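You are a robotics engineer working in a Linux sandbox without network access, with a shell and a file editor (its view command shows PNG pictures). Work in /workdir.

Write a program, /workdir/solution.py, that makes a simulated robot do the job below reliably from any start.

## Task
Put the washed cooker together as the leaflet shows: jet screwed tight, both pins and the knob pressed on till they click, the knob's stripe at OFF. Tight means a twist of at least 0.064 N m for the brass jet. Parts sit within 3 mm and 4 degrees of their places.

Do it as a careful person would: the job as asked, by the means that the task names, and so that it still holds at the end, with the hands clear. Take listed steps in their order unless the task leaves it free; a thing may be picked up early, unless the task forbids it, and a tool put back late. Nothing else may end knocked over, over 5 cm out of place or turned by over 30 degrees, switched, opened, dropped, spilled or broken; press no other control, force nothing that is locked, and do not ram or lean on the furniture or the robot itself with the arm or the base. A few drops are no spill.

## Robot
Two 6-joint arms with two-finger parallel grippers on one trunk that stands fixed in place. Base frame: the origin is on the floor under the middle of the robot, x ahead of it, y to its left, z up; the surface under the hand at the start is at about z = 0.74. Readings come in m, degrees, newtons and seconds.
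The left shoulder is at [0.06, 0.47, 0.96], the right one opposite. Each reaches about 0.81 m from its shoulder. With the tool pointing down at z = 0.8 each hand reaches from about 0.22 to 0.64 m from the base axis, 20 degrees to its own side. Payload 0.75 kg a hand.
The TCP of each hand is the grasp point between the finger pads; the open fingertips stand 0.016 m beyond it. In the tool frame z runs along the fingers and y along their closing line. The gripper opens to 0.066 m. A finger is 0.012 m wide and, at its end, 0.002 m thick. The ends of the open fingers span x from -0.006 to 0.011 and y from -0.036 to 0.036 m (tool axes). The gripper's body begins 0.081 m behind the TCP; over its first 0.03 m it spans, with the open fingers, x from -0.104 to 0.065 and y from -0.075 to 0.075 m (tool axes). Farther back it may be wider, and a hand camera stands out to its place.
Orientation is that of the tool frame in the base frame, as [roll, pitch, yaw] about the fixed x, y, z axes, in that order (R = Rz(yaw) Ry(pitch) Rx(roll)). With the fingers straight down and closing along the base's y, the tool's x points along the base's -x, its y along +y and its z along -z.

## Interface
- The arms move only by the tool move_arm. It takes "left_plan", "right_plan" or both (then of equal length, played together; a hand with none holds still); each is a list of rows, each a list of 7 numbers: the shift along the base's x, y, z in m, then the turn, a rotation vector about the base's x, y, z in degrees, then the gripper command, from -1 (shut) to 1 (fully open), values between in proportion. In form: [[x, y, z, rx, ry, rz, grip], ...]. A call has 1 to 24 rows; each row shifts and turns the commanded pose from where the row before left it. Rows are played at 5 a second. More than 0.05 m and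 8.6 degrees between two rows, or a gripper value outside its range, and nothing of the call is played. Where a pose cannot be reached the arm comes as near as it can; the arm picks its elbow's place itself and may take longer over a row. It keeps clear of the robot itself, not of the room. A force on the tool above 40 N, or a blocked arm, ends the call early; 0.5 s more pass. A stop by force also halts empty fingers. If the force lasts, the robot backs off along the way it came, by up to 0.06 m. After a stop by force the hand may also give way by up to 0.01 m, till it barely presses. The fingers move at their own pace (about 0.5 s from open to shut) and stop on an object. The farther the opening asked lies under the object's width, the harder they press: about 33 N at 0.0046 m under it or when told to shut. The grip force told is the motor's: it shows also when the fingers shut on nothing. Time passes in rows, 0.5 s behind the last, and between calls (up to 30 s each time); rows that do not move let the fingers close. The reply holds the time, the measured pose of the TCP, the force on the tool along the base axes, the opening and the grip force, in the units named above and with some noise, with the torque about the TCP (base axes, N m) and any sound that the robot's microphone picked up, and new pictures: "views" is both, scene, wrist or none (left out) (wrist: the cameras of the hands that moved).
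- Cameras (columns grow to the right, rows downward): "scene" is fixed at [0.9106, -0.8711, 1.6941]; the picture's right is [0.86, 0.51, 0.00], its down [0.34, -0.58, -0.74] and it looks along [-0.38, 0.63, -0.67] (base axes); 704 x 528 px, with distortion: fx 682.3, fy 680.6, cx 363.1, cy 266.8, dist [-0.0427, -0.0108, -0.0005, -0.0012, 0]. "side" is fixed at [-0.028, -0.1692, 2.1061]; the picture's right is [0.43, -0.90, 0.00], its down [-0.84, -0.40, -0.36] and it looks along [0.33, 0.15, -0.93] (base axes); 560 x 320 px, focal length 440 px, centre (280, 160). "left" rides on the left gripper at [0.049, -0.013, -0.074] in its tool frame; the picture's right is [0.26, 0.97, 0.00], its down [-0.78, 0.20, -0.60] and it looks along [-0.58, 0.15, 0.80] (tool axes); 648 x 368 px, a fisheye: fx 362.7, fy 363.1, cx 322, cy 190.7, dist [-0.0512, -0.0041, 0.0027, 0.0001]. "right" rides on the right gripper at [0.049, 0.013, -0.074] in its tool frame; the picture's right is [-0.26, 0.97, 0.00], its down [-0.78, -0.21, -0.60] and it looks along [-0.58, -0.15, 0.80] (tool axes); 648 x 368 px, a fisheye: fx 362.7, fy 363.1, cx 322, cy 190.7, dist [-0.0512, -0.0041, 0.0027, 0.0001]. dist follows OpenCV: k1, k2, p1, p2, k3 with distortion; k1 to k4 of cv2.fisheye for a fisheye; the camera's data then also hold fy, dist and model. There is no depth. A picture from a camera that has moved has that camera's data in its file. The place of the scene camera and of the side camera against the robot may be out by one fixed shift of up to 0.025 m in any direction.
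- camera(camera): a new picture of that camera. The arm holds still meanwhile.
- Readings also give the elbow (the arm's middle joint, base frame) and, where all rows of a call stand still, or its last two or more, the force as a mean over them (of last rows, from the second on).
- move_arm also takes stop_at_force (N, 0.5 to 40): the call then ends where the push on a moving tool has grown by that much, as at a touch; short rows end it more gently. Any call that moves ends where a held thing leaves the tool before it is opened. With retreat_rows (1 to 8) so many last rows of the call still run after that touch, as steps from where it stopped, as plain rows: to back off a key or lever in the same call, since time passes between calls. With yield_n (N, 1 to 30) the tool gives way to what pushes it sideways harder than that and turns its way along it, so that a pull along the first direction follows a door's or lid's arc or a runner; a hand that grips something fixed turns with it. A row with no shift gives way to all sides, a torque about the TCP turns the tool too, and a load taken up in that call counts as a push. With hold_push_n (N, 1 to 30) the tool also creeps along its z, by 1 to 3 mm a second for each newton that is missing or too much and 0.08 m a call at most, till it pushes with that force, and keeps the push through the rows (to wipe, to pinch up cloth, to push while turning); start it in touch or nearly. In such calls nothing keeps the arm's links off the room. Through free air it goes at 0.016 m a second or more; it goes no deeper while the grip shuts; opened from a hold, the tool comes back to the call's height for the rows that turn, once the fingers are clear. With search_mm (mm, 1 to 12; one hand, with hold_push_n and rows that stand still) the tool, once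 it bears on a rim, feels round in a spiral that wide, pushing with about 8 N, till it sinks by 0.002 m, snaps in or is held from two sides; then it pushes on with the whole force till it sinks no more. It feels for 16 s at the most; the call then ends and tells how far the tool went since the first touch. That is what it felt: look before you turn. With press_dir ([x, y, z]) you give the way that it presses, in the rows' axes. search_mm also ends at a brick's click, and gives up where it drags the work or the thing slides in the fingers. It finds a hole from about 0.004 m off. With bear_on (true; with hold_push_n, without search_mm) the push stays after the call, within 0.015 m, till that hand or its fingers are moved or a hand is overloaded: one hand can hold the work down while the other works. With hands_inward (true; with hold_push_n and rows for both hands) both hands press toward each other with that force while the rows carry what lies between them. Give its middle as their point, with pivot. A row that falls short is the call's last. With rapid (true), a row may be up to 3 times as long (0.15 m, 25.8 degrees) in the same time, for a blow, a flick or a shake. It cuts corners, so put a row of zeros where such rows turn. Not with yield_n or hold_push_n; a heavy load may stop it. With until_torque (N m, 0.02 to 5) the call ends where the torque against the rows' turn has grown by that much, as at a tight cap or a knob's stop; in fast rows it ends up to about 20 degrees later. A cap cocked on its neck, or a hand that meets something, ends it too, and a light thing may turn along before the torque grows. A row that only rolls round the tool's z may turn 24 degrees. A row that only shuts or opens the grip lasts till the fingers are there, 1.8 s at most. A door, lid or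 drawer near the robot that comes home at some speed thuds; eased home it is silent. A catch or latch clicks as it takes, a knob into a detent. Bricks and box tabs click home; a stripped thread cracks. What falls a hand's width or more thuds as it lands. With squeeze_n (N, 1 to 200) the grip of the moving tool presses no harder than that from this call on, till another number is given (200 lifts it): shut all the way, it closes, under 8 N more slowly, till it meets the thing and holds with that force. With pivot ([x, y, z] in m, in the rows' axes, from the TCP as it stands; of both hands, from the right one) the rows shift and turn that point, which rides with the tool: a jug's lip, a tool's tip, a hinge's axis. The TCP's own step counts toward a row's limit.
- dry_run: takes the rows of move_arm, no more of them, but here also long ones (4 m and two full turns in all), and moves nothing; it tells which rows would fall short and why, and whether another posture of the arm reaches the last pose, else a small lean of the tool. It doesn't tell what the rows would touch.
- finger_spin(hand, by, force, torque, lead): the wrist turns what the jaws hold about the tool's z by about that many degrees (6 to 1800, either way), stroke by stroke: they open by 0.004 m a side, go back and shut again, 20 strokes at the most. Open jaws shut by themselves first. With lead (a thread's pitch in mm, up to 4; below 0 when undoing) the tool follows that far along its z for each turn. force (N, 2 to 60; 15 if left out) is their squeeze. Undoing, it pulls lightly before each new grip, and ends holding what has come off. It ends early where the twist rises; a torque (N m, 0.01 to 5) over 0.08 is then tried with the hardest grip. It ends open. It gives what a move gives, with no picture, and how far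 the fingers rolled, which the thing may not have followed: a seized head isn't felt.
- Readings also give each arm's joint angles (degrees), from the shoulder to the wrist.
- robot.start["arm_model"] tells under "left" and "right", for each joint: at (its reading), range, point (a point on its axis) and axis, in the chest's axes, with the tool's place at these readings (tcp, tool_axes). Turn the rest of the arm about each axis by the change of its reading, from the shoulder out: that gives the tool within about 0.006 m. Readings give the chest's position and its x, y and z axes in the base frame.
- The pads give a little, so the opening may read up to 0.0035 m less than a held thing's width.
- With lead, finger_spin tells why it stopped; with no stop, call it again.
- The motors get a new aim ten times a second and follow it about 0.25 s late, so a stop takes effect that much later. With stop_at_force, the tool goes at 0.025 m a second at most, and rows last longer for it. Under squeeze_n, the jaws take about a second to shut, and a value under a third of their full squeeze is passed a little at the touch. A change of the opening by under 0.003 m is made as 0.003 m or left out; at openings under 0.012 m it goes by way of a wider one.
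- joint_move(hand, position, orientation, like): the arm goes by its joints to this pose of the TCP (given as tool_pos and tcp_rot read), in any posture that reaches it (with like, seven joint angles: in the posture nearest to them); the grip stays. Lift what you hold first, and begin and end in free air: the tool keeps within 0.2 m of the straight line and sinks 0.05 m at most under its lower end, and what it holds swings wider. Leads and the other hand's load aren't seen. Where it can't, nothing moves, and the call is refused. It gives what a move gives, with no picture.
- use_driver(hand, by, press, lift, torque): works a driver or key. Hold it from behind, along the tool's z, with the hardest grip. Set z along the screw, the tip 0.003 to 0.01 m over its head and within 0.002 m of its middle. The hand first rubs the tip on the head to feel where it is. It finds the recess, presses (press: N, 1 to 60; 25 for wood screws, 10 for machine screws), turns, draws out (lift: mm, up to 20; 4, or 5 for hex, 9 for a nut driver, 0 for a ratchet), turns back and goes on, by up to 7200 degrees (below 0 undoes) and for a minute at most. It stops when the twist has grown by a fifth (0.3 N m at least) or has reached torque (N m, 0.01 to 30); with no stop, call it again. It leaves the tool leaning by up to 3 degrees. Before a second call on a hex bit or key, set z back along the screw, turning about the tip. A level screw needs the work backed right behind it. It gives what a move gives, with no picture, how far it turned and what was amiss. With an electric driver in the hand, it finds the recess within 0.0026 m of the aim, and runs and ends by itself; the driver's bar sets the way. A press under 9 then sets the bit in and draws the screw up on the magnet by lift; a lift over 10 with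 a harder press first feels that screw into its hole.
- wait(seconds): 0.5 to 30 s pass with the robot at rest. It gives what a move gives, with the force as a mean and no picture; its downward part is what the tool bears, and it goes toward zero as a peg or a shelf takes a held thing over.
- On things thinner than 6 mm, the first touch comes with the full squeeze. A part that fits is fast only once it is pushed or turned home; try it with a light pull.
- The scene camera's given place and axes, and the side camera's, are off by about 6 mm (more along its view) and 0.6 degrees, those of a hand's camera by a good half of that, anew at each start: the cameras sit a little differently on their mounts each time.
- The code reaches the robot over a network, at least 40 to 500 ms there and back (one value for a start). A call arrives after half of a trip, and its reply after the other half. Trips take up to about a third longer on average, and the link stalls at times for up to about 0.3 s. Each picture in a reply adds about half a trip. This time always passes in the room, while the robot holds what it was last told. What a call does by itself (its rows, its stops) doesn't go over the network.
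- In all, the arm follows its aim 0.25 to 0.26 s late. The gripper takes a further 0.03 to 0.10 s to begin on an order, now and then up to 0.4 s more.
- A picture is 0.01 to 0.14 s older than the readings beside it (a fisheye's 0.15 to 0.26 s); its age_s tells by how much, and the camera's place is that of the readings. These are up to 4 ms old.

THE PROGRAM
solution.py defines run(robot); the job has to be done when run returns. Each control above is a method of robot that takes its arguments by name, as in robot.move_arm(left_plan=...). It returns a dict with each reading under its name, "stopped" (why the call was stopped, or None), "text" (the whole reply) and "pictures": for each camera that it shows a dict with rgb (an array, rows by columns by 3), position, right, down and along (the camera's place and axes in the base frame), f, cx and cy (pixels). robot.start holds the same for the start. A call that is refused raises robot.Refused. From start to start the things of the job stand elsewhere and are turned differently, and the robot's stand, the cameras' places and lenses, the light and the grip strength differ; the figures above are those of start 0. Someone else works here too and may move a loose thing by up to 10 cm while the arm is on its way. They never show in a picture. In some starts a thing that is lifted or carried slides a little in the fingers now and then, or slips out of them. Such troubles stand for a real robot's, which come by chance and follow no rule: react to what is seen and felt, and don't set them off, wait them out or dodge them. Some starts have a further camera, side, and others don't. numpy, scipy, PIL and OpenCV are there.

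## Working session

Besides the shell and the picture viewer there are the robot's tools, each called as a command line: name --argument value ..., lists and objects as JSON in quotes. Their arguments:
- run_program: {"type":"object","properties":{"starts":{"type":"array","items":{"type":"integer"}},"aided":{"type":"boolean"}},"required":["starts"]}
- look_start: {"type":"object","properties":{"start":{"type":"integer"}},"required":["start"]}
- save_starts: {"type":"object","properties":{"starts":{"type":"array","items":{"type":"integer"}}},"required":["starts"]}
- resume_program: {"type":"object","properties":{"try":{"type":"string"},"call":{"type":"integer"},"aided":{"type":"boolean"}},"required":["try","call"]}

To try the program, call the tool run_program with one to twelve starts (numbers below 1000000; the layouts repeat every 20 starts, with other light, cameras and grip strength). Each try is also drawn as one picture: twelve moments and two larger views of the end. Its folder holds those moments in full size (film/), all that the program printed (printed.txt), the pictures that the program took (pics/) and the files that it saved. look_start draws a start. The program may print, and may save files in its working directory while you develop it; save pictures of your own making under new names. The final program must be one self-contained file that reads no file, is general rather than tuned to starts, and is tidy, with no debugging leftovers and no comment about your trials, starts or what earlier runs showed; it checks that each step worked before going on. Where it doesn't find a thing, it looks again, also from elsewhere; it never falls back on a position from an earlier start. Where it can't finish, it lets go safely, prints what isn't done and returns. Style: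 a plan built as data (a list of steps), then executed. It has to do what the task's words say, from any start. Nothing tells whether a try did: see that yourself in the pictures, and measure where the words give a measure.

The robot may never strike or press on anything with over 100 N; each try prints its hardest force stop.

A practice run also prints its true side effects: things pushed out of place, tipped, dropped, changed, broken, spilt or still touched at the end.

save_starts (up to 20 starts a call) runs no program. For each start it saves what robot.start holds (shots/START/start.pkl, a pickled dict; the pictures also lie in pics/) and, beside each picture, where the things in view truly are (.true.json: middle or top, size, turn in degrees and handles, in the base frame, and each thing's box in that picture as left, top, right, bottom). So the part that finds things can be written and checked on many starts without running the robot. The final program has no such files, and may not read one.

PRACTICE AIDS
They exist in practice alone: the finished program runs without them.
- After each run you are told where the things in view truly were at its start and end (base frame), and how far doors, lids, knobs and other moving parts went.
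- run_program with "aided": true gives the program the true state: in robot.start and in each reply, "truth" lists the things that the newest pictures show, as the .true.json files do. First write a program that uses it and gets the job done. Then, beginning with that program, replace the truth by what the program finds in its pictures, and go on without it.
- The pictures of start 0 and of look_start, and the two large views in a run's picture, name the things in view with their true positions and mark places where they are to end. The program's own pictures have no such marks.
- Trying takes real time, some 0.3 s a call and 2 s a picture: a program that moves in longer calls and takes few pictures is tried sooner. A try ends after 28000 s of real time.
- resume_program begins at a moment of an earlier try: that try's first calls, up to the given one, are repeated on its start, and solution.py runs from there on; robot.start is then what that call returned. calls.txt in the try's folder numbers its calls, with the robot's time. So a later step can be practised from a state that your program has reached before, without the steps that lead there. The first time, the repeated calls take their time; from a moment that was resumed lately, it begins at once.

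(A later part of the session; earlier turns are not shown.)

View /workdir/tmp/a.png

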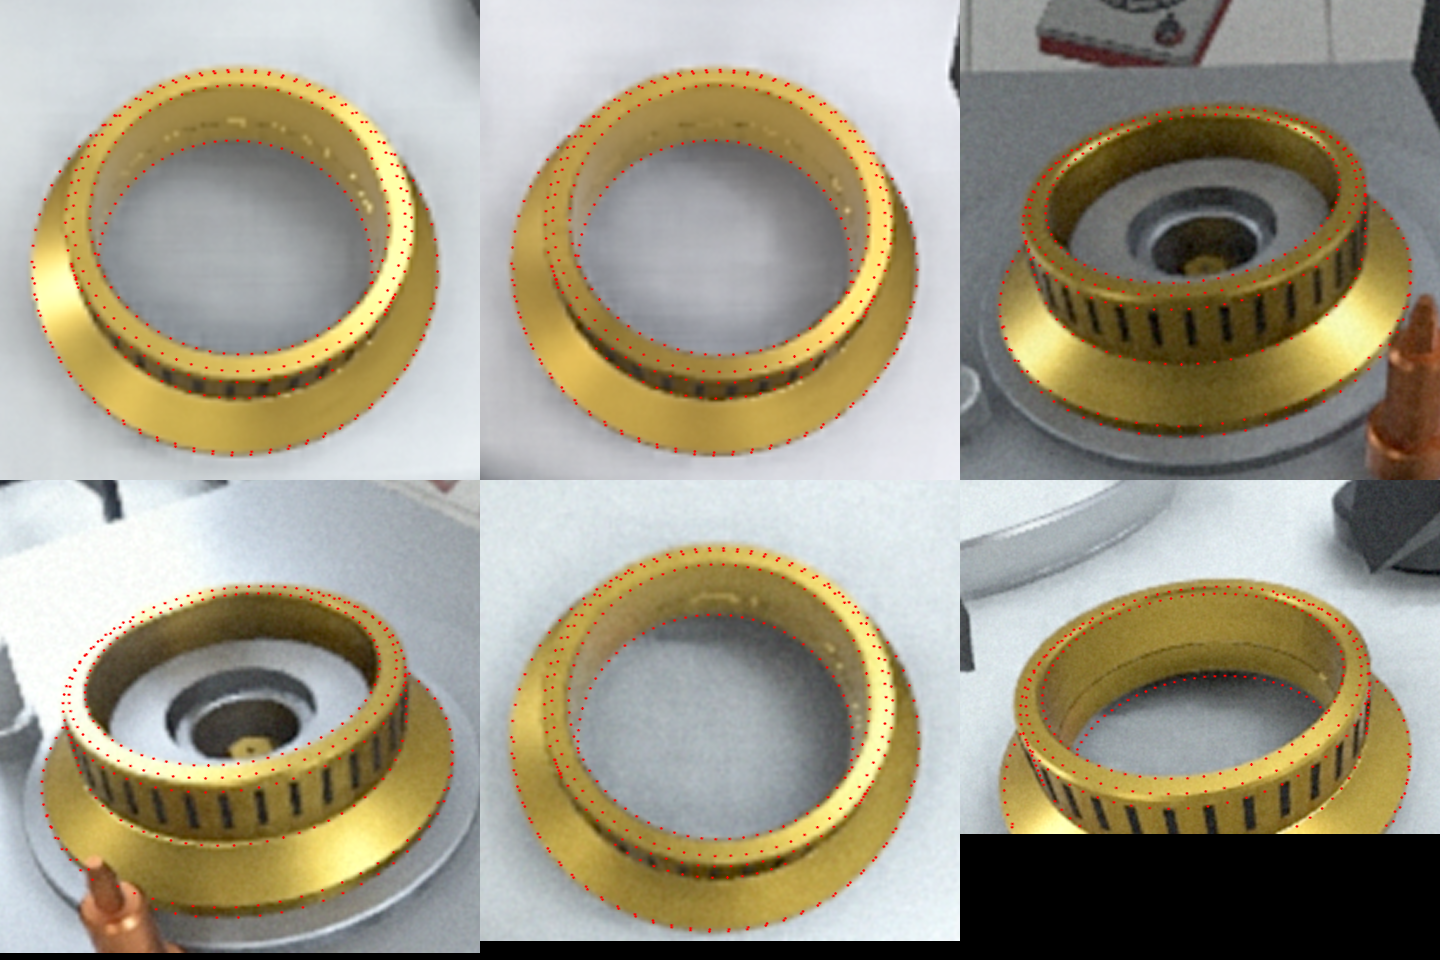

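```bash
cd /workdir; ls; wc -l src/*.py; ls dev; ls runs | tail -5
```

```text
__pycache__
dev
pics
runs
shots
solution.py
src
start0
tmp
   94 src/a_geometry.py
  134 src/b_shapes.py
  228 src/c_view.py
  254 src/d_arm.py
   84 src/e_parts.py
   87 src/f_survey.py
   49 src/f_zfind.py
   29 src/g_work.py
  150 src/h_scout.py
  167 src/i_hand.py
  120 src/j_fit.py
  108 src/k_job.py
 1504 total
b2.py
b3.py
base0.py
bodyfit.py
build.sh
col.py
cookfit.py
core.py
d1.py
d2.py
dev.sh
ed.py
fing.py
fing2.py
jx.py
kin0.py
lay.py
models.py
mont.py
p1.py
p2.py
plan0.py
plot.py
rim2.py
rimfit.py
s1.py
s2.py
shapefit.py
sheet.py
show.py
spy.py
t1.py
t2.py
t3.py
t4.py
t5.py
t6.py
t7.py
v1.py
v2.py
vis0.py
x0.py
x1.py
z.py
029_start10
030_start0
030_start10
031_start0
031_start10
```

```bash
cd /workdir; cat src/a_geometry.py src/b_shapes.py src/c_view.py
```

```text
import copy

import cv2
import numpy as np
from scipy.optimize import least_squares
from scipy.spatial.transform import Rotation

MM = 0.001
DEG = np.pi / 180
UP = np.array([0.0, 0.0, 1.0])


class Setback(Exception):
    """An attempt at a step has failed."""


# ---------------------------------------------------------------- poses (4 x 4)

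def frame(at=(0, 0, 0), axes=np.eye(3)):
    pose = np.eye(4)
    pose[:3, :3], pose[:3, 3] = axes, at
    return pose


def spin(rotvec):
    return cv2.Rodrigues(np.asarray(rotvec, float))[0]


def rotvec(axes):
    return Rotation.from_matrix(axes).as_rotvec()


def about(axis, degrees):
    return spin(np.eye(3)["xyz".index(axis)] * degrees * DEG)


def upright(at, yaw=0.0):
    return frame(at, about("z", yaw))


def inverse(pose):
    return frame(-pose[:3, :3].T @ pose[:3, 3], pose[:3, :3].T)


def carry(pose, points):
    return np.asarray(points, float) @ pose[:3, :3].T + pose[:3, 3]


def nudged(pose, twist):
    """The pose shifted by twist[:3] and turned about its own origin by twist[3:]."""
    return frame(pose[:3, 3] + twist[:3], spin(twist[3:]) @ pose[:3, :3])


def shifted(pose, by):
    return frame(pose[:3, 3] + by, pose[:3, :3])


def gap(start, end):
    """The twist that takes one pose to another."""
    return np.r_[end[:3, 3] - start[:3, 3], rotvec(end[:3, :3] @ start[:3, :3].T)]


def heading(vector):
    return np.arctan2(vector[1], vector[0]) / DEG


def yaw_of(pose):
    return heading(pose[:3, 0])


def tilt_of(pose):
    return np.arccos(np.clip(pose[2, 2], -1, 1)) / DEG


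def wrap(degrees, period=360):
    return (degrees + period / 2) % period - period / 2


def flat(vector):
    return float(np.hypot(vector[0], vector[1]))


def unit(vectors):
    return vectors / (np.linalg.norm(vectors, axis=-1, keepdims=True) + 1e-12)


def squared_up(axes):
    u, _, v = np.linalg.svd(np.array(axes, float))
    return u @ v


def spread(*sigmas):
    """Standard deviations of a pose: three in mm, three in degrees."""
    return np.array(sigmas, float) * ([MM] * 3 + [DEG] * 3)


# ---------------------------------------------------------------- shapes (sizes in mm)

SKIN = 0.35 * MM


def line(a, b, step):
    """Points along a straight edge, and its direction at each."""
    count = max(1, int(np.linalg.norm(b - a) / step))
    return a + (b - a) * ((np.arange(count) + 0.5) / count)[:, None], np.tile(unit(b - a), (count, 1))


def slab(points, eye, low, high):
    """The stretch (0 to 1) of each sight line that runs between two heights."""
    if high - low < 2 * SKIN:
        return np.zeros((2, len(points)))
    rise = eye[2] - points[:, 2]
    rise = np.where(abs(rise) < 1e-9, 1e-9, rise)
    a, b = (low + SKIN - points[:, 2]) / rise, (high - SKIN - points[:, 2]) / rise
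    return np.maximum(np.minimum(a, b), 0), np.minimum(np.maximum(a, b), 1)


class Round:
    """A disc, ring or cone. Rims: T and B are its top and bottom, t and b its bore's, S its sides."""

    def __init__(self, low, high, radius, bore=0, top=None, at=(0, 0), colour="grey", rims="TBtbS"):
        self.low, self.high, self.radius, self.bore = low * MM, high * MM, radius * MM, bore * MM
        self.top = self.radius if top is None else top * MM
        self.at, self.colour, self.rims = np.r_[at, 0] * MM, colour, rims

    def circle(self, radius, height, step):
        count = int(np.clip(2 * np.pi * radius / step, 10, 72))
        angle = np.arange(count) * 2 * np.pi / count
        out = np.c_[np.cos(angle), np.sin(angle), np.zeros(count)]
        return self.at + radius * out + height * UP, np.cross(UP, out)

    def moved(self, by):
        twin = copy.copy(self)
        twin.at, twin.low, twin.high = self.at + by * [1, 1, 0], self.low + by[2], self.high + by[2]
        return twin

    def edges(self, eye, step):
        rims = dict(T=(self.top, self.high), B=(self.radius, self.low),
                    t=(self.bore, self.high), b=(self.bore, self.low))
        found = [self.circle(*rim, step) for key, rim in rims.items() if key in self.rims and rim[0]]
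        away = eye - self.at
        if "S" in self.rims and flat(away) > 1.5 * self.radius:
            for side in (-1, 1):
                out = about("z", heading(away) + side * np.arccos(self.radius / flat(away)) / DEG)[:, 0]
                found.append(line(self.at + self.radius * out + self.low * UP,
                                  self.at + self.top * out + self.high * UP, step))
        return found

    def skin(self, step):
        levels = (0.25, 0.75)
        top = [self.circle(self.bore + k * (self.top - self.bore), self.high, step)[0] for k in levels]
        wall = [self.circle(self.radius + k * (self.top - self.radius),
                            self.low + k * (self.high - self.low), step)[0] for k in levels]
        return np.vstack(top + wall)

    def distance(self, points):
        out = np.linalg.norm((points - self.at)[:, :2], axis=1)
        return np.max([out - self.radius, self.bore - out, points[:, 2] - self.high, self.low - points[:, 2]], 0)

    def hides(self, points, eye):
        first, last = slab(points, eye, self.low, self.high)
        start, way = (points - self.at)[:, :2], (eye - points)[:, :2]
        nearest = np.clip(-(start * way).sum(1) / ((way * way).sum(1) + 1e-12), first, last)
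        near, a, b = (np.linalg.norm(start + way * t[:, None], axis=1) for t in (nearest, first, last))
        return (first < last) & (near < min(self.radius, self.top) - SKIN) & (np.maximum(a, b) > self.bore + SKIN)


class Prism:
    """An upright prism on a convex outline that runs anticlockwise."""

    def __init__(self, low, high, outline, colour="grey", rims="TBS"):
        self.low, self.high, self.colour, self.rims = low * MM, high * MM, colour, rims
        self.corners = np.c_[outline, np.zeros(len(outline))] * MM
        self.next, self.radius = np.roll(self.corners, -1, 0), np.linalg.norm(self.corners, axis=1).max()

    def moved(self, by):
        return Prism((self.low + by[2]) / MM, (self.high + by[2]) / MM, (self.corners + by)[:, :2] / MM, self.colour, self.rims)

    def edges(self, eye, step):
        found = []
        for a, b in zip(self.corners, self.next):
            low, high = self.low * UP, self.high * UP
            ends = dict(T=(a + high, b + high), B=(a + low, b + low), S=(a + low, a + high))
            found += [line(*ends[key], max(step, np.linalg.norm(b - a) / 40)) for key in self.rims]
        return found

    def skin(self, step):
        middle = self.corners.mean(0)
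        rim = np.vstack([line(a, b, step)[0] for a, b in zip(self.corners, self.next)])
        return np.vstack([(rim + middle) / 2 + self.high * UP, rim + (self.low + self.high) / 2 * UP])

    def distance(self, points):
        sides = [(points - a) @ unit(np.cross(b - a, UP)) for a, b in zip(self.corners, self.next)]
        return np.max(sides + [points[:, 2] - self.high, self.low - points[:, 2]], 0)

    def hides(self, points, eye):
        first, last = slab(points, eye, self.low, self.high)
        for a, b in zip(self.corners, self.next):
            out = unit(np.cross(b - a, UP))
            outside, rate = (points - a) @ out + SKIN, (eye - points) @ out
            crossing = -outside / np.where(abs(rate) < 1e-9, 1e-9, rate)
            first = np.where(rate < 0, np.maximum(first, crossing), first)
            last = np.where(rate < 0, last, np.minimum(last, crossing))
        return first < last


def box(x0, x1, y0, y1, yaw=0):
    return np.array([(x0, y0), (x1, y0), (x1, y1), (x0, y1)]) @ about("z", yaw)[:2, :2].T


def polygon(radius, sides):
    return np.array([about("z", k * 360 / sides)[:2, 0] * radius for k in range(sides)])


def hidden(solids, pose, points, eye):
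    """Which points the solids, standing at pose, hide from the eye."""
    back = inverse(pose)
    points, eye = carry(back, points), carry(back, eye)
    return np.any([solid.hides(points, eye) for solid in solids], 0)


def outline(solids, pose, eye, step):
    """The visible edges of the solids, in their own frame: points and directions."""
    eye = carry(inverse(pose), eye)
    edges = [edge for solid in solids for edge in solid.edges(eye, step)]
    points, ways = (np.vstack(column) for column in zip(*edges))
    seen = ~hidden(solids, np.eye(4), points, eye)
    return points[seen], ways[seen]


# ---------------------------------------------------------------- pictures

# One finger in the tool frame (mm; y counts from its inner face): its crisp edges, and its bulk.
FINGER_EDGES = np.array([[(7.2, 0, 15.5), (-0.9, 0, 15.5)],
                         [(-2.5, 0.2, 13.1), (-11.3, 2.6, -11.6)],
                         [(8.3, 3.2, 13.9), (11.7, 9.8, -2.4)]]) * MM
FINGER_BULK = [np.array(points) * MM for points in (
    [(8, 0, 15.5), (8, 2.6, 15.5), (-1.7, 0, 15.5), (-1.7, 2.6, 15.5), (16, 18, -22),
     (17, 0, -48), (17, 24, -48), (-24, 6, -48), (-24, 24, -48)],
    [(10 + 12 * np.cos(a), y, -44 + 12 * np.sin(a)) for a in np.arange(12) * np.pi / 6 for y in (8, 38)],
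    [(x, y, -48) for x in (-30, 5) for y in (10, 55)])]

# For each colour: the least and the most yellowness, redness and brightness that it shows.
COLOURS = dict(brass=[(0.125, 0, 0.2), (1, 0.13, 2)], copper=[(0.03, 0.12, 0.1), (0.16, 1, 2)],
               red=[(-0.06, 0.09, 0.1), (0.04, 1, 2)], white=[(-0.05, -0.05, 0.72), (0.05, 0.04, 2)],
               grey=[(-0.06, -0.06, 0.25), (0.04, 0.03, 0.92)], black=[(-0.08, -0.08, -1), (0.05, 0.04, 0.6)],
               shade=[(-0.08, -0.08, -1), (0.12, 0.1, 0.55)], enamel=[(-0.08, -0.08, -1), (0.05, 0.04, 0.85)])


def on_fingers(points, opening):
    """Points of one finger, laid on both."""
    return [(points + [0, opening / 2, 0]) * [1, side, 1] for side in (1, -1)]


def sample(image, pixels):
    """The image at these pixels, and 0 outside it."""
    grid = np.asarray(pixels, np.float32).reshape(-1, 2)
    count = len(grid)
    grid = np.pad(grid, ((0, -count % 256), (0, 0))).reshape(-1, 256, 2)
    values = cv2.remap(image, grid, None, cv2.INTER_LINEAR)
    return values.reshape(-1, *image.shape[2:])[:count].reshape(*np.shape(pixels)[:-1], *image.shape[2:])


class View:
    """A picture of a hand's fisheye camera, taken from a known pose."""

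    def __init__(self, picture, pose):
        self.picture, self.rgb, self.pose = picture, picture["rgb"], pose
        self.focal = np.array([picture["f"], picture["fy"]])
        self.centre = np.array([picture["cx"], picture["cy"]])
        self.dist = np.array(picture["dist"][:4])
        self.image = cv2.GaussianBlur(self.rgb.astype(np.float32), (0, 0), 0.7)
        self.free = np.pad(np.ones(np.array(self.rgb.shape[:2]) - 4, np.float32), 2)
        self.blockers, self.maps = [], {}

    @property
    def eye(self):
        return self.pose[:3, 3]

    def bend(self, angle):
        return 1 + angle ** 2 * np.polyval(self.dist[::-1], angle ** 2)

    def project(self, points):
        local = (points - self.eye) @ self.pose[:3, :3]
        off = np.hypot(local[..., 0], local[..., 1]) + 1e-12
        angle = np.minimum(np.arctan2(off, local[..., 2]), 1.5)
        return local[..., :2] * (angle * self.bend(angle) / off)[..., None] * self.focal + self.centre

    def ray(self, pixels):
        off = (np.asarray(pixels, float) - self.centre) / self.focal
        angle = bent = np.linalg.norm(off, axis=-1, keepdims=True) + 1e-12
        for _ in range(8):
            angle = bent / self.bend(angle)
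        return np.concatenate([off / bent * np.sin(angle), np.cos(angle)], -1) @ self.pose[:3, :3].T

    def on_level(self, pixels, height):
        ray = self.ray(pixels)
        return self.eye + ray * ((height - self.eye[2]) / np.minimum(ray[..., 2:], -1e-3))

    def mask_fingers(self, tool, opening):
        for bulk in FINGER_BULK:
            for finger in on_fingers(bulk, opening):
                between = np.linspace(0, 1, 9)[:, None, None, None]
                cloud = (finger[:, None] * between + finger[None] * (1 - between)).reshape(-1, 3)
                hull = cv2.convexHull(np.round(self.project(carry(tool, cloud))).astype(np.int32))
                cv2.fillConvexPoly(self.free, hull, 0)
                cv2.polylines(self.free, [hull], True, 0, 4)

    def sees(self, points):
        seen = sample(self.free, self.project(points)) > 0.99
        for solids, pose in self.blockers:
            seen &= ~hidden(solids, pose, points, self.eye)
        return seen

    def across(self, points, ways):
        """Where edge points fall in the picture, and the direction across each edge."""
        pixels = self.project(points)
        along = unit(self.project(points + ways * 0.1 * MM) - pixels)
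        return pixels, along[..., ::-1] * [1, -1]

    def find_edges(self, pixels, normals, reach):
        """For each point: how far along its normal the likeliest edge lies, and how clear it is."""
        steps = np.arange(-reach - 1.5, reach + 1.51, 0.5)
        comb = pixels[:, None] + normals[:, None] * steps[:, None]
        along = (normals[:, ::-1] * [1, -1])[:, None]
        profile = sum(sample(self.image, comb + k * along) for k in (-1, 0, 1)) / 3
        free = sample(self.free, comb) > 0.99
        slope = np.linalg.norm(profile[:, 2:] - profile[:, :-2], axis=2)
        slope *= 140 / (40 + (profile[:, 2:] + profile[:, :-2]).mean(2) / 2)
        left, middle, right = slope[:, :-2], slope[:, 1:-1], slope[:, 2:]
        peak = (middle >= left) & (middle > right) & free[:, :-4] & free[:, 4:]
        merit = peak * np.minimum(middle, 25 + middle / 10) * np.exp(-(steps[2:-2] / reach) ** 2)
        best = np.arange(len(pixels)), merit.argmax(1)
        curve = np.minimum(left[best] - 2 * middle[best] + right[best], -1e-6)
        offset = steps[2:-2][best[1]] + np.clip(0.25 * (left[best] - right[best]) / curve, -0.25, 0.25)
        return offset, np.clip((middle[best] - 3) / 10, 0, 1) * peak[best]

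    def grain(self, blur):
        """The direction and strength of the picture's edges, spread over blur pixels."""
        if blur not in self.maps:
            gain = 17 / (40 + self.image.mean(2, keepdims=True))
            dx, dy = (cv2.Sobel(self.image, -1, *order) * gain for order in ((1, 0), (0, 1)))
            grain = np.dstack([(dx * dx - dy * dy).sum(2), 2 * (dx * dy).sum(2)])
            grain *= (self.free / ((dx * dx + dy * dy).sum(2) + 50))[..., None]
            self.maps[blur] = cv2.GaussianBlur(grain, (0, 0), blur)
        return self.maps[blur]

    def scan(self, points, ways, shifts, blur):
        """For each shift of these edges: how well the picture's edges run along them, to within blur pixels."""
        x, y = self.across(points + shifts.mean(0), ways)[1].T
        grain = sample(self.grain(blur), self.project(points + shifts[:, None]))
        return (grain * np.c_[x * x - y * y, 2 * x * y]).sum(2).mean(1)

    def clutter(self, points):
        """How much of the picture at these points is edges, from 0 to 1."""
        return (np.linalg.norm(sample(self.grain(1.6), self.project(points)), axis=1) * self.sees(points)).mean()

    def tint(self, colour):
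        """How well each pixel has this colour, from 0 to 1."""
        if colour not in self.maps:
            red, green, blue = self.image.transpose(2, 0, 1)
            total = red + green + blue + 20
            tones = np.dstack([(green - blue) / total, (red - green) / total, total / np.percentile(total, 90)])
            low, high = np.array(COLOURS[colour])
            inside = np.minimum(tones - low, high - tones) / [0.03, 0.03, 0.2] + 0.5
            self.maps[colour] = (np.clip(inside, 0, 1).prod(2) * self.free).astype(np.float32)
        return self.maps[colour]

    def colour_match(self, solids, pose, shifts=np.zeros((1, 3))):
        """For each shift of the solids: how well the picture has their colours."""
        found, shown = 0, 1e-3
        for solid in solids:
            if solid.colour:
                points = carry(pose, solid.skin(max(3 * MM, solid.radius / 2)))
                points = points[~hidden(solids, pose, points, self.eye)]
                if len(points):
                    pixels = self.project(points + shifts[:, None])
                    found = found + sample(self.tint(solid.colour), pixels).sum(1)
                    shown = shown + sample(self.free, pixels).sum(1)
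        return found / shown + np.zeros(len(shifts))


class Fit:
    """A shape's pose as pictures show it."""

    def __init__(self, pose, matched=0.0, expected=0, information=None):
        self.pose, self.matched, self.expected, self.information = pose, matched, expected, information
        self.share = self.merit = matched / max(expected, 12)


def fit_edges(views, edges_of, pose, sigma, reaches, start=None):
    """Moves a shape till its edges lie on those in the pictures; sigma is how far the pose may be off.

    edges_of(view, pose) gives the edges that should show; reaches are the search widths in pixels.
    """
    sigma = np.asarray(sigma)
    loose = sigma if sigma.ndim == 2 else np.diag(sigma)
    twist = np.zeros(6) if start is None else np.linalg.lstsq(loose, gap(pose, start), rcond=None)[0]
    fit = Fit(pose)
    for reach in reaches:
        now = nudged(pose, loose @ twist)
        offsets, weights, slopes = [], [], []
        for view in views:
            points, ways = edges_of(view, now)
            points, ways = carry(now, points), ways @ now[:3, :3].T
            seen = view.sees(points)
            if not seen.any():
                continue
            points = points[seen]
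            pixels, normals = view.across(points, ways[seen])
            offset, weight = view.find_edges(pixels, normals, reach)
            rate = np.stack([((view.project(points + 0.1 * MM * axis) - pixels) * normals).sum(1)
                             for axis in np.eye(3)], 1) / (0.1 * MM)
            offsets.append(offset)
            weights.append(weight)
            slopes.append(np.c_[rate, np.cross(points - now[:3, 3], rate)])
        if not offsets:
            return Fit(pose)
        offset, weight, slope = np.concatenate(offsets), np.concatenate(weights), np.vstack(slopes)
        scale, step = max(reach / 4, 0.7), np.zeros(6)
        for soft in (3, 2, 1.5, 1, 1):
            miss = offset - slope @ loose @ step
            trust = weight / (1 + (miss / (soft * scale)) ** 2) / (1.5 * scale) ** 2
            information = slope.T @ (slope * trust[:, None])
            step = np.linalg.solve(loose.T @ information @ loose + np.eye(6),
                                   loose.T @ slope.T @ (trust * offset) - twist)
        miss = offset - slope @ loose @ step
        twist = twist + step
        fit = Fit(nudged(pose, loose @ twist), (weight * np.exp(-miss ** 2 / 2)).sum(), len(miss), information)
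    return fit


def edges_of(solids):
    def edges(view, pose):
        pixel = np.linalg.norm(view.eye - pose[:3, 3]) / view.focal[0]
        return outline(solids, pose, view.eye, 3.5 * pixel)
    return edges


def fit_shape(views, solids, pose, sigma, reaches=(6, 4, 3, 2.5, 2), start=None):
    return fit_edges(views, edges_of(solids), pose, sigma, reaches, start)


def lattice(step, *halves):
    """Shifts, step apart, out to these half widths along x, y and z."""
    ticks = [np.arange(-int(half / step), int(half / step) + 1) * step for half in halves]
    return np.stack(np.meshgrid(*ticks), -1).reshape(-1, 3)


def peaks(places, scores, apart, count):
    """Indices of the best scores whose places lie apart."""
    scores, found = np.array(scores, float), []
    while len(found) < count and np.isfinite(scores).any():
        found.append(scores.argmax())
        scores[np.linalg.norm(places - places[found[-1]], axis=1) < apart] = -np.inf
    return found
```

```bash
cd /workdir; cat src/d_arm.py src/e_parts.py
```

```text
# ---------------------------------------------------------------- the arms

JOINTS = [0, 1, 3, 4, 5, 6]
STIFFNESS = np.array([43, 290, 240, 10.4, 40, 10.4])        # N m / rad
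FRICTION = np.array([0.3, 0.6, 0.28, 0.2, 0.2, 0.4]) * DEG  # how far a moving joint trails its command
FULL_OPENING = 66 * MM
REACH = 0.588                                               # shoulder to wrist, the elbow still bent
HAND = 0.2                                                  # wrist to TCP
SIGHT = np.array([14, 0, 15]) * MM                          # tool frame: a point amid the camera's free view
# How far the arm may differ from its readings: its height, joint zeros, joint sag per N m, the tool's seat.
ERROR_SIZE = np.r_[4 * MM, np.array([1, 1, 3, 3, 3, 0.08, 0.15, 0.5]) * DEG, spread(1.5, 1.5, 1.5, 0.3, 0.3, 0.3)]


def hand_axes(azimuth, lean=0.0):
    """Fingers down, leaning toward the azimuth; they close across it, level."""
    return about("z", azimuth) @ about("y", 180 - lean)


class Chain:
    """An arm's kinematics, as read or corrected by its calibrated errors."""

    def __init__(self, model, chest):
        self.zero = np.array(model["at"])[JOINTS] * DEG
        self.limits = np.array(model["range"])[JOINTS] * DEG
        self.axes = unit(np.array(model["axis"])[JOINTS])
        self.points = np.array(model["point"])[JOINTS] + chest
        self.tool = frame(np.array(model["tcp"]) + chest, squared_up(model["tool_axes"]).T)
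        self.shoulder = self.points[1]

    def links(self, joints):
        pose, axes, points = np.eye(4), [], []
        for axis, point, angle in zip(self.axes, self.points, joints - self.zero):
            axes.append(pose[:3, :3] @ axis)
            points.append(carry(pose, point))
            turn = spin(axis * angle)
            pose = pose @ frame(point - turn @ point, turn)
        pose, axes, points = pose @ self.tool, np.array(axes), np.array(points)
        return pose, np.c_[np.cross(axes, pose[:3, 3] - points), axes].T, points

    def weight_torques(self, joints):
        """Roughly what the arm's weight puts on the shoulder, the elbow and the wrist."""
        pose, jacobian, points = self.links(joints)
        masses = [(points[1] + points[2]) / 2, points[3], (points[4] + pose[:3, 3]) / 2]
        return np.array([sum(np.cross(mass - points[joint], -8.5 * UP) @ jacobian[3:, joint] for mass in masses[k:])
                         for k, joint in enumerate((1, 2, 4))])

    def pose(self, joints, errors=None):
        if errors is None:
            return self.links(joints)[0]
        true = joints + np.r_[0, errors[1:6]]
        true[[1, 2, 4]] += errors[6:9] * self.weight_torques(joints)
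        return shifted(self.links(true)[0], errors[0] * UP) @ frame(errors[9:12], spin(errors[12:]))

    def triangle(self, wrist):
        """The arm's bearing, the upper arm's rise and the elbow's angle that put the wrist at this point."""
        upper, fore = np.linalg.norm(np.diff(self.points[[1, 2, 4]], axis=0), axis=1)
        way = wrist - self.shoulder
        span = np.clip(np.linalg.norm(way), 0.05, 0.99 * (upper + fore))
        return np.array([heading(way) * DEG * self.axes[0, 2],
                         -np.arctan2(way[2], flat(way)) - np.arccos((upper ** 2 + span ** 2 - fore ** 2) / (2 * upper * span)),
                         -np.arccos((upper ** 2 + fore ** 2 - span ** 2) / (2 * upper * fore))])

    def solve(self, pose, errors):
        """The joints that put the tool at this pose, elbow up and wrist bent down; None if there are none."""
        joints = np.zeros(6)
        joints[:3] = self.zero[:3] + self.triangle(pose[:3, 3] - HAND * pose[:3, 2]) - self.triangle(self.points[4])
        straight, jacobian, _ = self.links(joints)
        basis = np.c_[jacobian[3:, 3], jacobian[3:, 4], np.cross(jacobian[3:, 3], jacobian[3:, 4])]
        joints[3:] = Rotation.from_matrix(basis.T @ pose[:3, :3] @ straight[:3, :3].T @ basis).as_euler("XYX")
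        for _ in range(15):
            miss = gap(self.pose(joints, errors), pose)
            if np.linalg.norm(miss) < 2e-5:
                inside = (joints > self.limits[:, 0] + 3 * DEG) & (joints < self.limits[:, 1] - 3 * DEG)
                return joints if inside.all() and joints[2] > 20 * DEG and joints[4] > 8 * DEG else None
            jacobian = self.links(joints)[1]
            step = np.linalg.solve(jacobian.T @ jacobian + 1e-6 * np.eye(6), jacobian.T @ miss)
            joints = joints + step * min(1, 0.3 / abs(step).max())
            joints[2] = max(joints[2], 15 * DEG)
        return None


class Arm:
    """One arm and its camera. Poses are true ones; the joints are steered to make up for their errors."""

    def __init__(self, robot, side):
        self.robot, self.side = robot, side
        self.chain = Chain(robot.start["arm_model"][side], np.array(robot.start["chest position"]))
        self.errors, self.heard = np.zeros(15), ""
        self.read(robot.start)
        picture = robot.start["pictures"][side]
        camera = frame(picture["position"], squared_up([picture[k] for k in ("right", "down", "along")]).T)
        self.mount = inverse(self.chain.pose(self.joints)) @ camera
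        self.grip = FULL_OPENING
        self.bias = np.array([0, -0.3, -0.2, 0, 0, 0]) * DEG     # what the command needs beyond friction and push
        self.drag, self.push = np.zeros(6), np.zeros(6)
        self.take_command()

    def read(self, reply):
        self.reply = reply
        coarse = np.array(reply[self.side + "_joint angles"])[JOINTS] * DEG
        told = frame(reply[self.side + "_tool_pos"],
                     Rotation.from_euler("xyz", reply[self.side + "_tcp_rot"], degrees=True).as_matrix())
        pose, jacobian, _ = self.chain.links(coarse)
        trust = 1 / spread(0.06, 0.06, 0.06, 0.04, 0.04, 0.04)
        self.joints = coarse + np.linalg.lstsq(np.r_[jacobian * trust[:, None], np.eye(6) / (0.04 * DEG)],
                                               np.r_[gap(pose, told) * trust, np.zeros(6)], rcond=None)[0]
        self.opening = reply[self.side + "_opening"]
        self.heard += str(reply.get("heard", ""))

    @property
    def tool(self):
        return self.chain.pose(self.joints, self.errors)

    @property
    def aim(self):
        return self.chain.pose(self.goal, self.errors)

    def take_command(self):
        """Sets the robot's commanded pose to a known one, where the hand is now (in free air)."""
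        self.goal, self.command = self.joints, self.chain.pose(self.joints + self.bias)
        angles = np.round(Rotation.from_matrix(self.command[:3, :3]).as_euler("xyz", degrees=True), 1)
        self.command = frame(np.round(self.command[:3, 3], 4),
                             Rotation.from_euler("xyz", angles, degrees=True).as_matrix())
        self.read(self.robot.joint_move(hand=self.side, position=self.command[:3, 3].tolist(),
                                        orientation=angles.tolist(),
                                        like=np.insert(self.joints / DEG, 2, 0).tolist()))

    def play(self, route, push=None, **options):
        """Takes the joints along a route, a row a point, while the hand's push grows to the given wrench."""
        grip = float(np.clip(2 * self.grip / FULL_OPENING - 1, -1, 1))
        pushes = np.linspace(self.push, np.zeros(6) if push is None else push, len(route) + 1)[1:]
        rows, poses = [], [self.command]
        for joints, self.push in zip(route, pushes):
            self.drag = np.clip(self.drag + (joints - self.goal) / (0.1 * DEG), -1, 1)
            self.goal = joints
            self.order = (joints + self.bias + FRICTION * self.drag
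                          + self.chain.links(joints)[1].T @ self.push / STIFFNESS)
            pose = self.chain.pose(self.order)
            size = gap(poses[-1], pose)
            pieces = int(max(np.linalg.norm(size[:3]) / 0.045, np.linalg.norm(size[3:]) / (8 * DEG))) + 1
            for left in range(pieces, 0, -1):
                twist = gap(poses[-1], pose) / left
                row = np.r_[np.round(twist[:3], 4), np.round(twist[3:] / DEG, 1)]
                poses.append(nudged(poses[-1], row * ([1] * 3 + [DEG] * 3)))
                rows.append(row.tolist() + [grip])
        for first in range(0, len(rows), 24):
            self.read(self.robot.move_arm(**{self.side + "_plan": rows[first:first + 24]}, **options))
            self.command = poses[min(first + 24, len(rows))]
            if self.reply["stopped"] or "out of reach" in self.reply["text"]:
                self.goal, self.command, self.push = self.joints, self.chain.pose(self.joints), np.zeros(6)
                raise Setback(self.reply["stopped"] or f"the {self.side} arm fell short")

    def solve(self, pose):
        return self.chain.solve(pose, self.errors)

    def route(self, poses, step, start=None):
        """Joints that take the TCP along straight lines through these poses, step apart."""
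        route = [self.goal if start is None else start]
        for pose in poses:
            first, last = route[-1], self.solve(pose)
            if last is None:
                raise Setback(f"the {self.side} arm cannot reach {np.round(pose[:3, 3], 3)}")
            here = self.chain.pose(first, self.errors)
            twist = gap(here, pose)
            count = 1 + int(max(np.linalg.norm(twist[:3]) / step, np.linalg.norm(twist[3:]) / min(8 * step, 7 * DEG),
                                abs(last - first).max() / (9 * DEG)))
            for share in np.arange(1, count) / count:
                blend = first + share * (last - first)
                axes = self.chain.pose(blend, self.errors)[:3, :3]
                straight = self.solve(frame(here[:3, 3] + share * twist[:3], axes))
                route.append(blend if straight is None else straight)
            route.append(last)
        return route[1:]

    def move(self, *poses, step=25 * MM, linger=0):
        route = self.route(poses, step)
        self.play(route + route[-1:] * linger)

    def rest(self, rows=1, **options):
        self.play([self.goal] * rows, **{"push": self.push, **options})

    def set_grip(self, opening, **options):
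        self.grip = opening
        self.rest(3, **options)

    def swoop(self, pose, *onward):
        """Comes down onto a pose at a slant, always the same way so that friction repeats, and goes on."""
        aside = about("z", self.azimuth(pose[:3, 3])) @ [-7 * MM, 8 * MM, 15 * MM]
        route = self.route([shifted(pose, aside)], 12 * MM)
        route += self.route([pose], 2.5 * MM, route[-1])
        self.play(route + self.route(onward, 1.2 * MM, route[-1]))

    def settle(self, pose, within=1.5 * MM, least=1):
        """Swoops onto a pose in free air and trims the commands, till the pose is met."""
        weights = np.array([1, 1, 1, HAND, HAND, HAND])
        for attempt in range(1, 8):
            self.swoop(pose)
            miss = gap(self.tool, pose) * weights
            good = flat(miss) < within and abs(miss[2]) < 1.5 * within and flat(miss[3:]) < DEG * HAND
            if good and least == 1:
                return
            jacobian = self.chain.links(self.joints)[1] * weights[:, None]
            step = np.linalg.solve(jacobian.T @ jacobian + 0.02 ** 2 * np.eye(6), jacobian.T @ miss)
            gain = np.clip(np.linalg.norm(miss[:3]) / (3 * MM), 0.9 / attempt, 0.9)
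            self.bias = np.clip(self.bias + gain * step, -3 * DEG, 3 * DEG)
            if good and attempt >= least:
                return

    def sink(self, pose, beyond=0.0):
        """Comes straight down onto a pose, or beyond it, trimming the drift. Tells how high over it the hand stops."""
        trim, height = np.zeros(3), self.tool[2, 3] - pose[2, 3]
        for level in np.linspace(height, -beyond, 2 + int(abs(height + beyond) / (4 * MM)))[1:]:
            self.move(shifted(pose, level * UP + trim), step=1.5 * MM)
            miss = pose[:3, 3] + level * UP - self.tool[:3, 3]
            if miss[2] < -5 * MM:
                break
            trim = np.clip(trim + 0.7 * miss * (abs(miss) > 0.6 * MM), -3 * MM, 3 * MM)
        return self.tool[2, 3] - pose[2, 3]

    def rise(self, height):
        self.move(shifted(self.aim, height * UP), step=6 * MM)

    def relax(self):
        """Stops pressing on what the hand touches."""
        self.goal, self.drag = self.joints, np.zeros(6)
        self.rest(2, push=None)

    def azimuth(self, point):
        return heading(point - self.chain.shoulder)

    def reaches(self, pose, margin=0.0):
        """Whether the arm takes this pose with its elbow and its wrist still well bent."""
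        if np.linalg.norm(pose[:3, 3] - HAND * pose[:3, 2] - self.chain.shoulder) > REACH - margin:
            return False
        joints = self.solve(pose)
        return joints is not None and joints[4] > 22 * DEG and abs(joints[[3, 5]]).max() < 150 * DEG

    def viewpoint(self, point, distance, lean=0, aside=0, roll=0):
        """A pose from which the camera sees the point just clear of the fingertips, leaning more if it must."""
        eye = self.mount[:3, 3]
        for more in range(lean, 56, 3):
            axes = about("z", self.azimuth(point) + aside) @ about("x", roll) @ hand_axes(0, more)
            pose = frame(point - axes @ (eye + unit(SIGHT - eye) * distance), axes)
            if self.reaches(pose, 8 * MM):
                return pose
        return None

    def look(self):
        view = View(self.robot.camera(camera=self.side)["pictures"][self.side], self.tool @ self.mount)
        view.tool, view.joints, view.opening = self.tool, self.joints, self.opening
        view.mask_fingers(view.tool, view.opening)
        return view


# ---------------------------------------------------------------- the cooker and its parts (mm)

TABLE = 0.74
TRAY, BLOCK = TABLE + 4 * MM, TABLE + 9 * MM    # where the feet of the parts and of the pins stand
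COOKER_TOP = TABLE + 69.5 * MM
WHITE_SOCKET, COPPER_SOCKET, SPINDLE = (-37, 37), (-37, -37), (-130, -88.3)
# The cooker's frame lies on its top, in the middle of the burner; x points to the back and to OFF.
BURNER = [Round(0, 3.6, 62.1, bore=37, rims="TB"), Round(0, 2.8, 62, bore=36, rims="t"),
          Round(-17.3, 0, 62, bore=35.15, rims="b"), Round(-17.1, -11.4, 9, rims="TBS")]
TOP = Prism(0, 0, box(-171.7, 104.3, -138, 138), rims="T")
COOKER = BURNER + [
    TOP, Round(-11.4, -3.6, 2.5, rims="S"),
    Round(0.4, 4.3, 8.15, at=SPINDLE, rims="TB"), Round(4.3, 18.5, 3, at=SPINDLE, rims="S"),
    Round(18.5, 19.7, 3, top=1.9, at=SPINDLE, rims="T")] + [
    solid for at in (WHITE_SOCKET, COPPER_SOCKET) for solid in (Round(4.6, 11.45, 6.65, bore=2.7, at=at, rims="BtS"),
                                                                Round(11.45, 12, 6.9, bore=3.8, at=at, rims="T"))]
BODY = [Prism(-68, -18, box(-172, 105, -147, 147)), Round(-18, 0, 140, bore=36), Prism(-18, 0, box(-172, -40, -140, 140))]
WORK_PLACE = np.array([0.48, 0, COOKER_TOP])
# Distance (mm), lean, azimuth and roll (degrees) of the hand for the pictures that calibrate an arm.
CALIBRATION_VIEWS = [(300, 0, 0, 0), (330, 24, 0, 0), (240, 0, -30, 10), (220, 36, -28, 0), (190, 0, 0, -12),
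                     (230, 0, 30, 0), (220, 36, 28, 0), (180, 39, 0, 0), (165, 0, 0, 8)]


class Part:
    """A loose part. Its frame lies under its middle; seat is that point on the finished cooker.

    entry is its height over the seat where it first meets its mate, width its size between the fingers, tip the
    fingertips' height over its foot, and period the turn after which it looks the same (0 if it is round).
    """

    def __init__(self, name, side, solids, seat, entry, width, tip, period=0, turns=range(0, 360, 12), aside=0, ahead=0,
                 stands=TRAY, swing=0):
        self.name, self.side, self.solids, self.period, self.stands = name, side, solids, period, stands
        self.seat, self.entry, self.width, self.tip = np.array(seat) * MM, entry * MM, width * MM, tip * MM
        self.turns, self.aside, self.ahead, self.swing = turns, aside * MM, ahead * MM, swing
        self.opening = min(self.width + 16 * MM, FULL_OPENING)
        self.height = max(solid.high for solid in solids)
        self.radius = max(solid.radius for solid in solids)


JET = Part("brass jet", "right", [
    Prism(0, 16.7, polygon(7.5, 6), "brass"), Round(16.7, 20, 6.5, top=3.8, colour="brass", rims="T")],
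    seat=(0, 0, -9.5), entry=6.6, width=13, tip=4, period=60, turns=range(30, 360, 60), swing=33)
TUBE = Part("mixing tube", "right", [
    Round(0, 33.4, 12.5, bore=9.5, colour=None), Round(33.4, 33.4, 9.5, colour="shade", rims="")],
    seat=(0, 0, -17.4), entry=27, width=25, tip=19)
SENSOR = Part("flame sensor", "left", [
    Round(0, 7, 2.5, colour=None, rims=""), Round(7, 21.9, 4.3, colour="copper"),
    Round(21.9, 31.5, 2, top=0.8, colour="copper", rims="S")],
    seat=(*COPPER_SOCKET, 5), entry=7, width=8.6, tip=11, stands=BLOCK)
SPARK = Part("spark pin", "left", [
    Round(0, 7.5, 2.5, colour=None, rims=""), Round(7.5, 23.1, 5.2, colour="white"),
    Round(23.1, 32, 0.7, colour=None, rims="S")],
    seat=(*WHITE_SOCKET, 5), entry=7, width=10, tip=11, stands=BLOCK)
HEAD = Part("burner head", "right", [
    Round(0, 7, 33, bore=13, colour=None, rims=""), Round(7, 10.8, 41.7, bore=12.8, rims="Tt"),
    Round(10.8, 21, 23.7, bore=12.8, rims="TB"), Round(21, 23.2, 23.7, top=22.5, bore=13, rims="Tt")],
    seat=(0, 0, -2.6), entry=19, width=47, tip=13)
CROWN = Part("burner crown", "right", [
    Round(0, 1.6, 36.5, bore=24.4, colour=None, rims="Tb"), Round(1.6, 7.5, 36.5, 24.4, 28.1, colour="brass", rims="T"),
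    Round(7.5, 19.8, 28.2, bore=24.3, colour=None, rims="TS"), Round(19.8, 20.6, 28.2, 24.3, 26.5, colour="brass", rims="t")],
    seat=(0, 0, 8.3), entry=13, width=56, tip=9)
CAP = Part("burner cap", "right", [
    Round(0, 6.2, 21, colour=None, rims=""), Round(6.2, 12.4, 29.5, colour=None, rims="TB"),
    Round(12.4, 15, 29.5, top=27.4, colour="enamel", rims="T")],
    seat=(0, 0, 23), entry=6, width=59, tip=4)
RING = Part("drip ring", "right", [
    Round(0, 17, 87.2, bore=84.7, rims="TBtS"), Round(0, 1.4, 85, bore=63.2, rims="Tt")],
    seat=(0, 0, 0), entry=30, width=2, tip=4.5, aside=86)
COLLAR = Part("knob collar", "left", [
    Round(0, 2, 24.7, bore=11, colour=None, rims="B"), Round(2, 6.7, 25, bore=9, colour="red", rims="Tb"),
    Round(6.7, 9.2, 25, top=23.3, bore=8.85, colour="red", rims="Tt")],
    seat=(*SPINDLE, 0), entry=21, width=50, tip=2)
KNOB = Part("knob", "left", [
    Round(0, 9.8, 18.8, colour="black"), Prism(9.8, 24.5, box(-18.3, 18.3, -5.2, 5.2), "black"),
    Prism(24.5, 24.5, box(4.3, 16.8, -1.9, 1.9), "white", rims="T")],
    seat=(*SPINDLE, 9.2), entry=11, width=10.4, tip=13, period=360, turns=(0, 180))
SUPPORT = Part("pan support", "left", [Round(0.5, 10.3, 94.4, bore=89.2, colour="black", rims="TBtb")] + [
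    solid for yaw in range(0, 360, 90) for solid in (Prism(48, 59.5, box(40, 98.5, -2.7, 2.7, yaw), "black"),
                                                     Prism(3, 48, box(90.5, 98.5, -2.7, 2.7, yaw), None, rims="S"))],
    seat=(0, 0, 0), entry=19, width=5.4, tip=44, period=90, turns=(0, 90, 180, 270), ahead=-48)
PARTS = [RING, SUPPORT, HEAD, CROWN, CAP, COLLAR, KNOB, TUBE, JET, SENSOR, SPARK]
```

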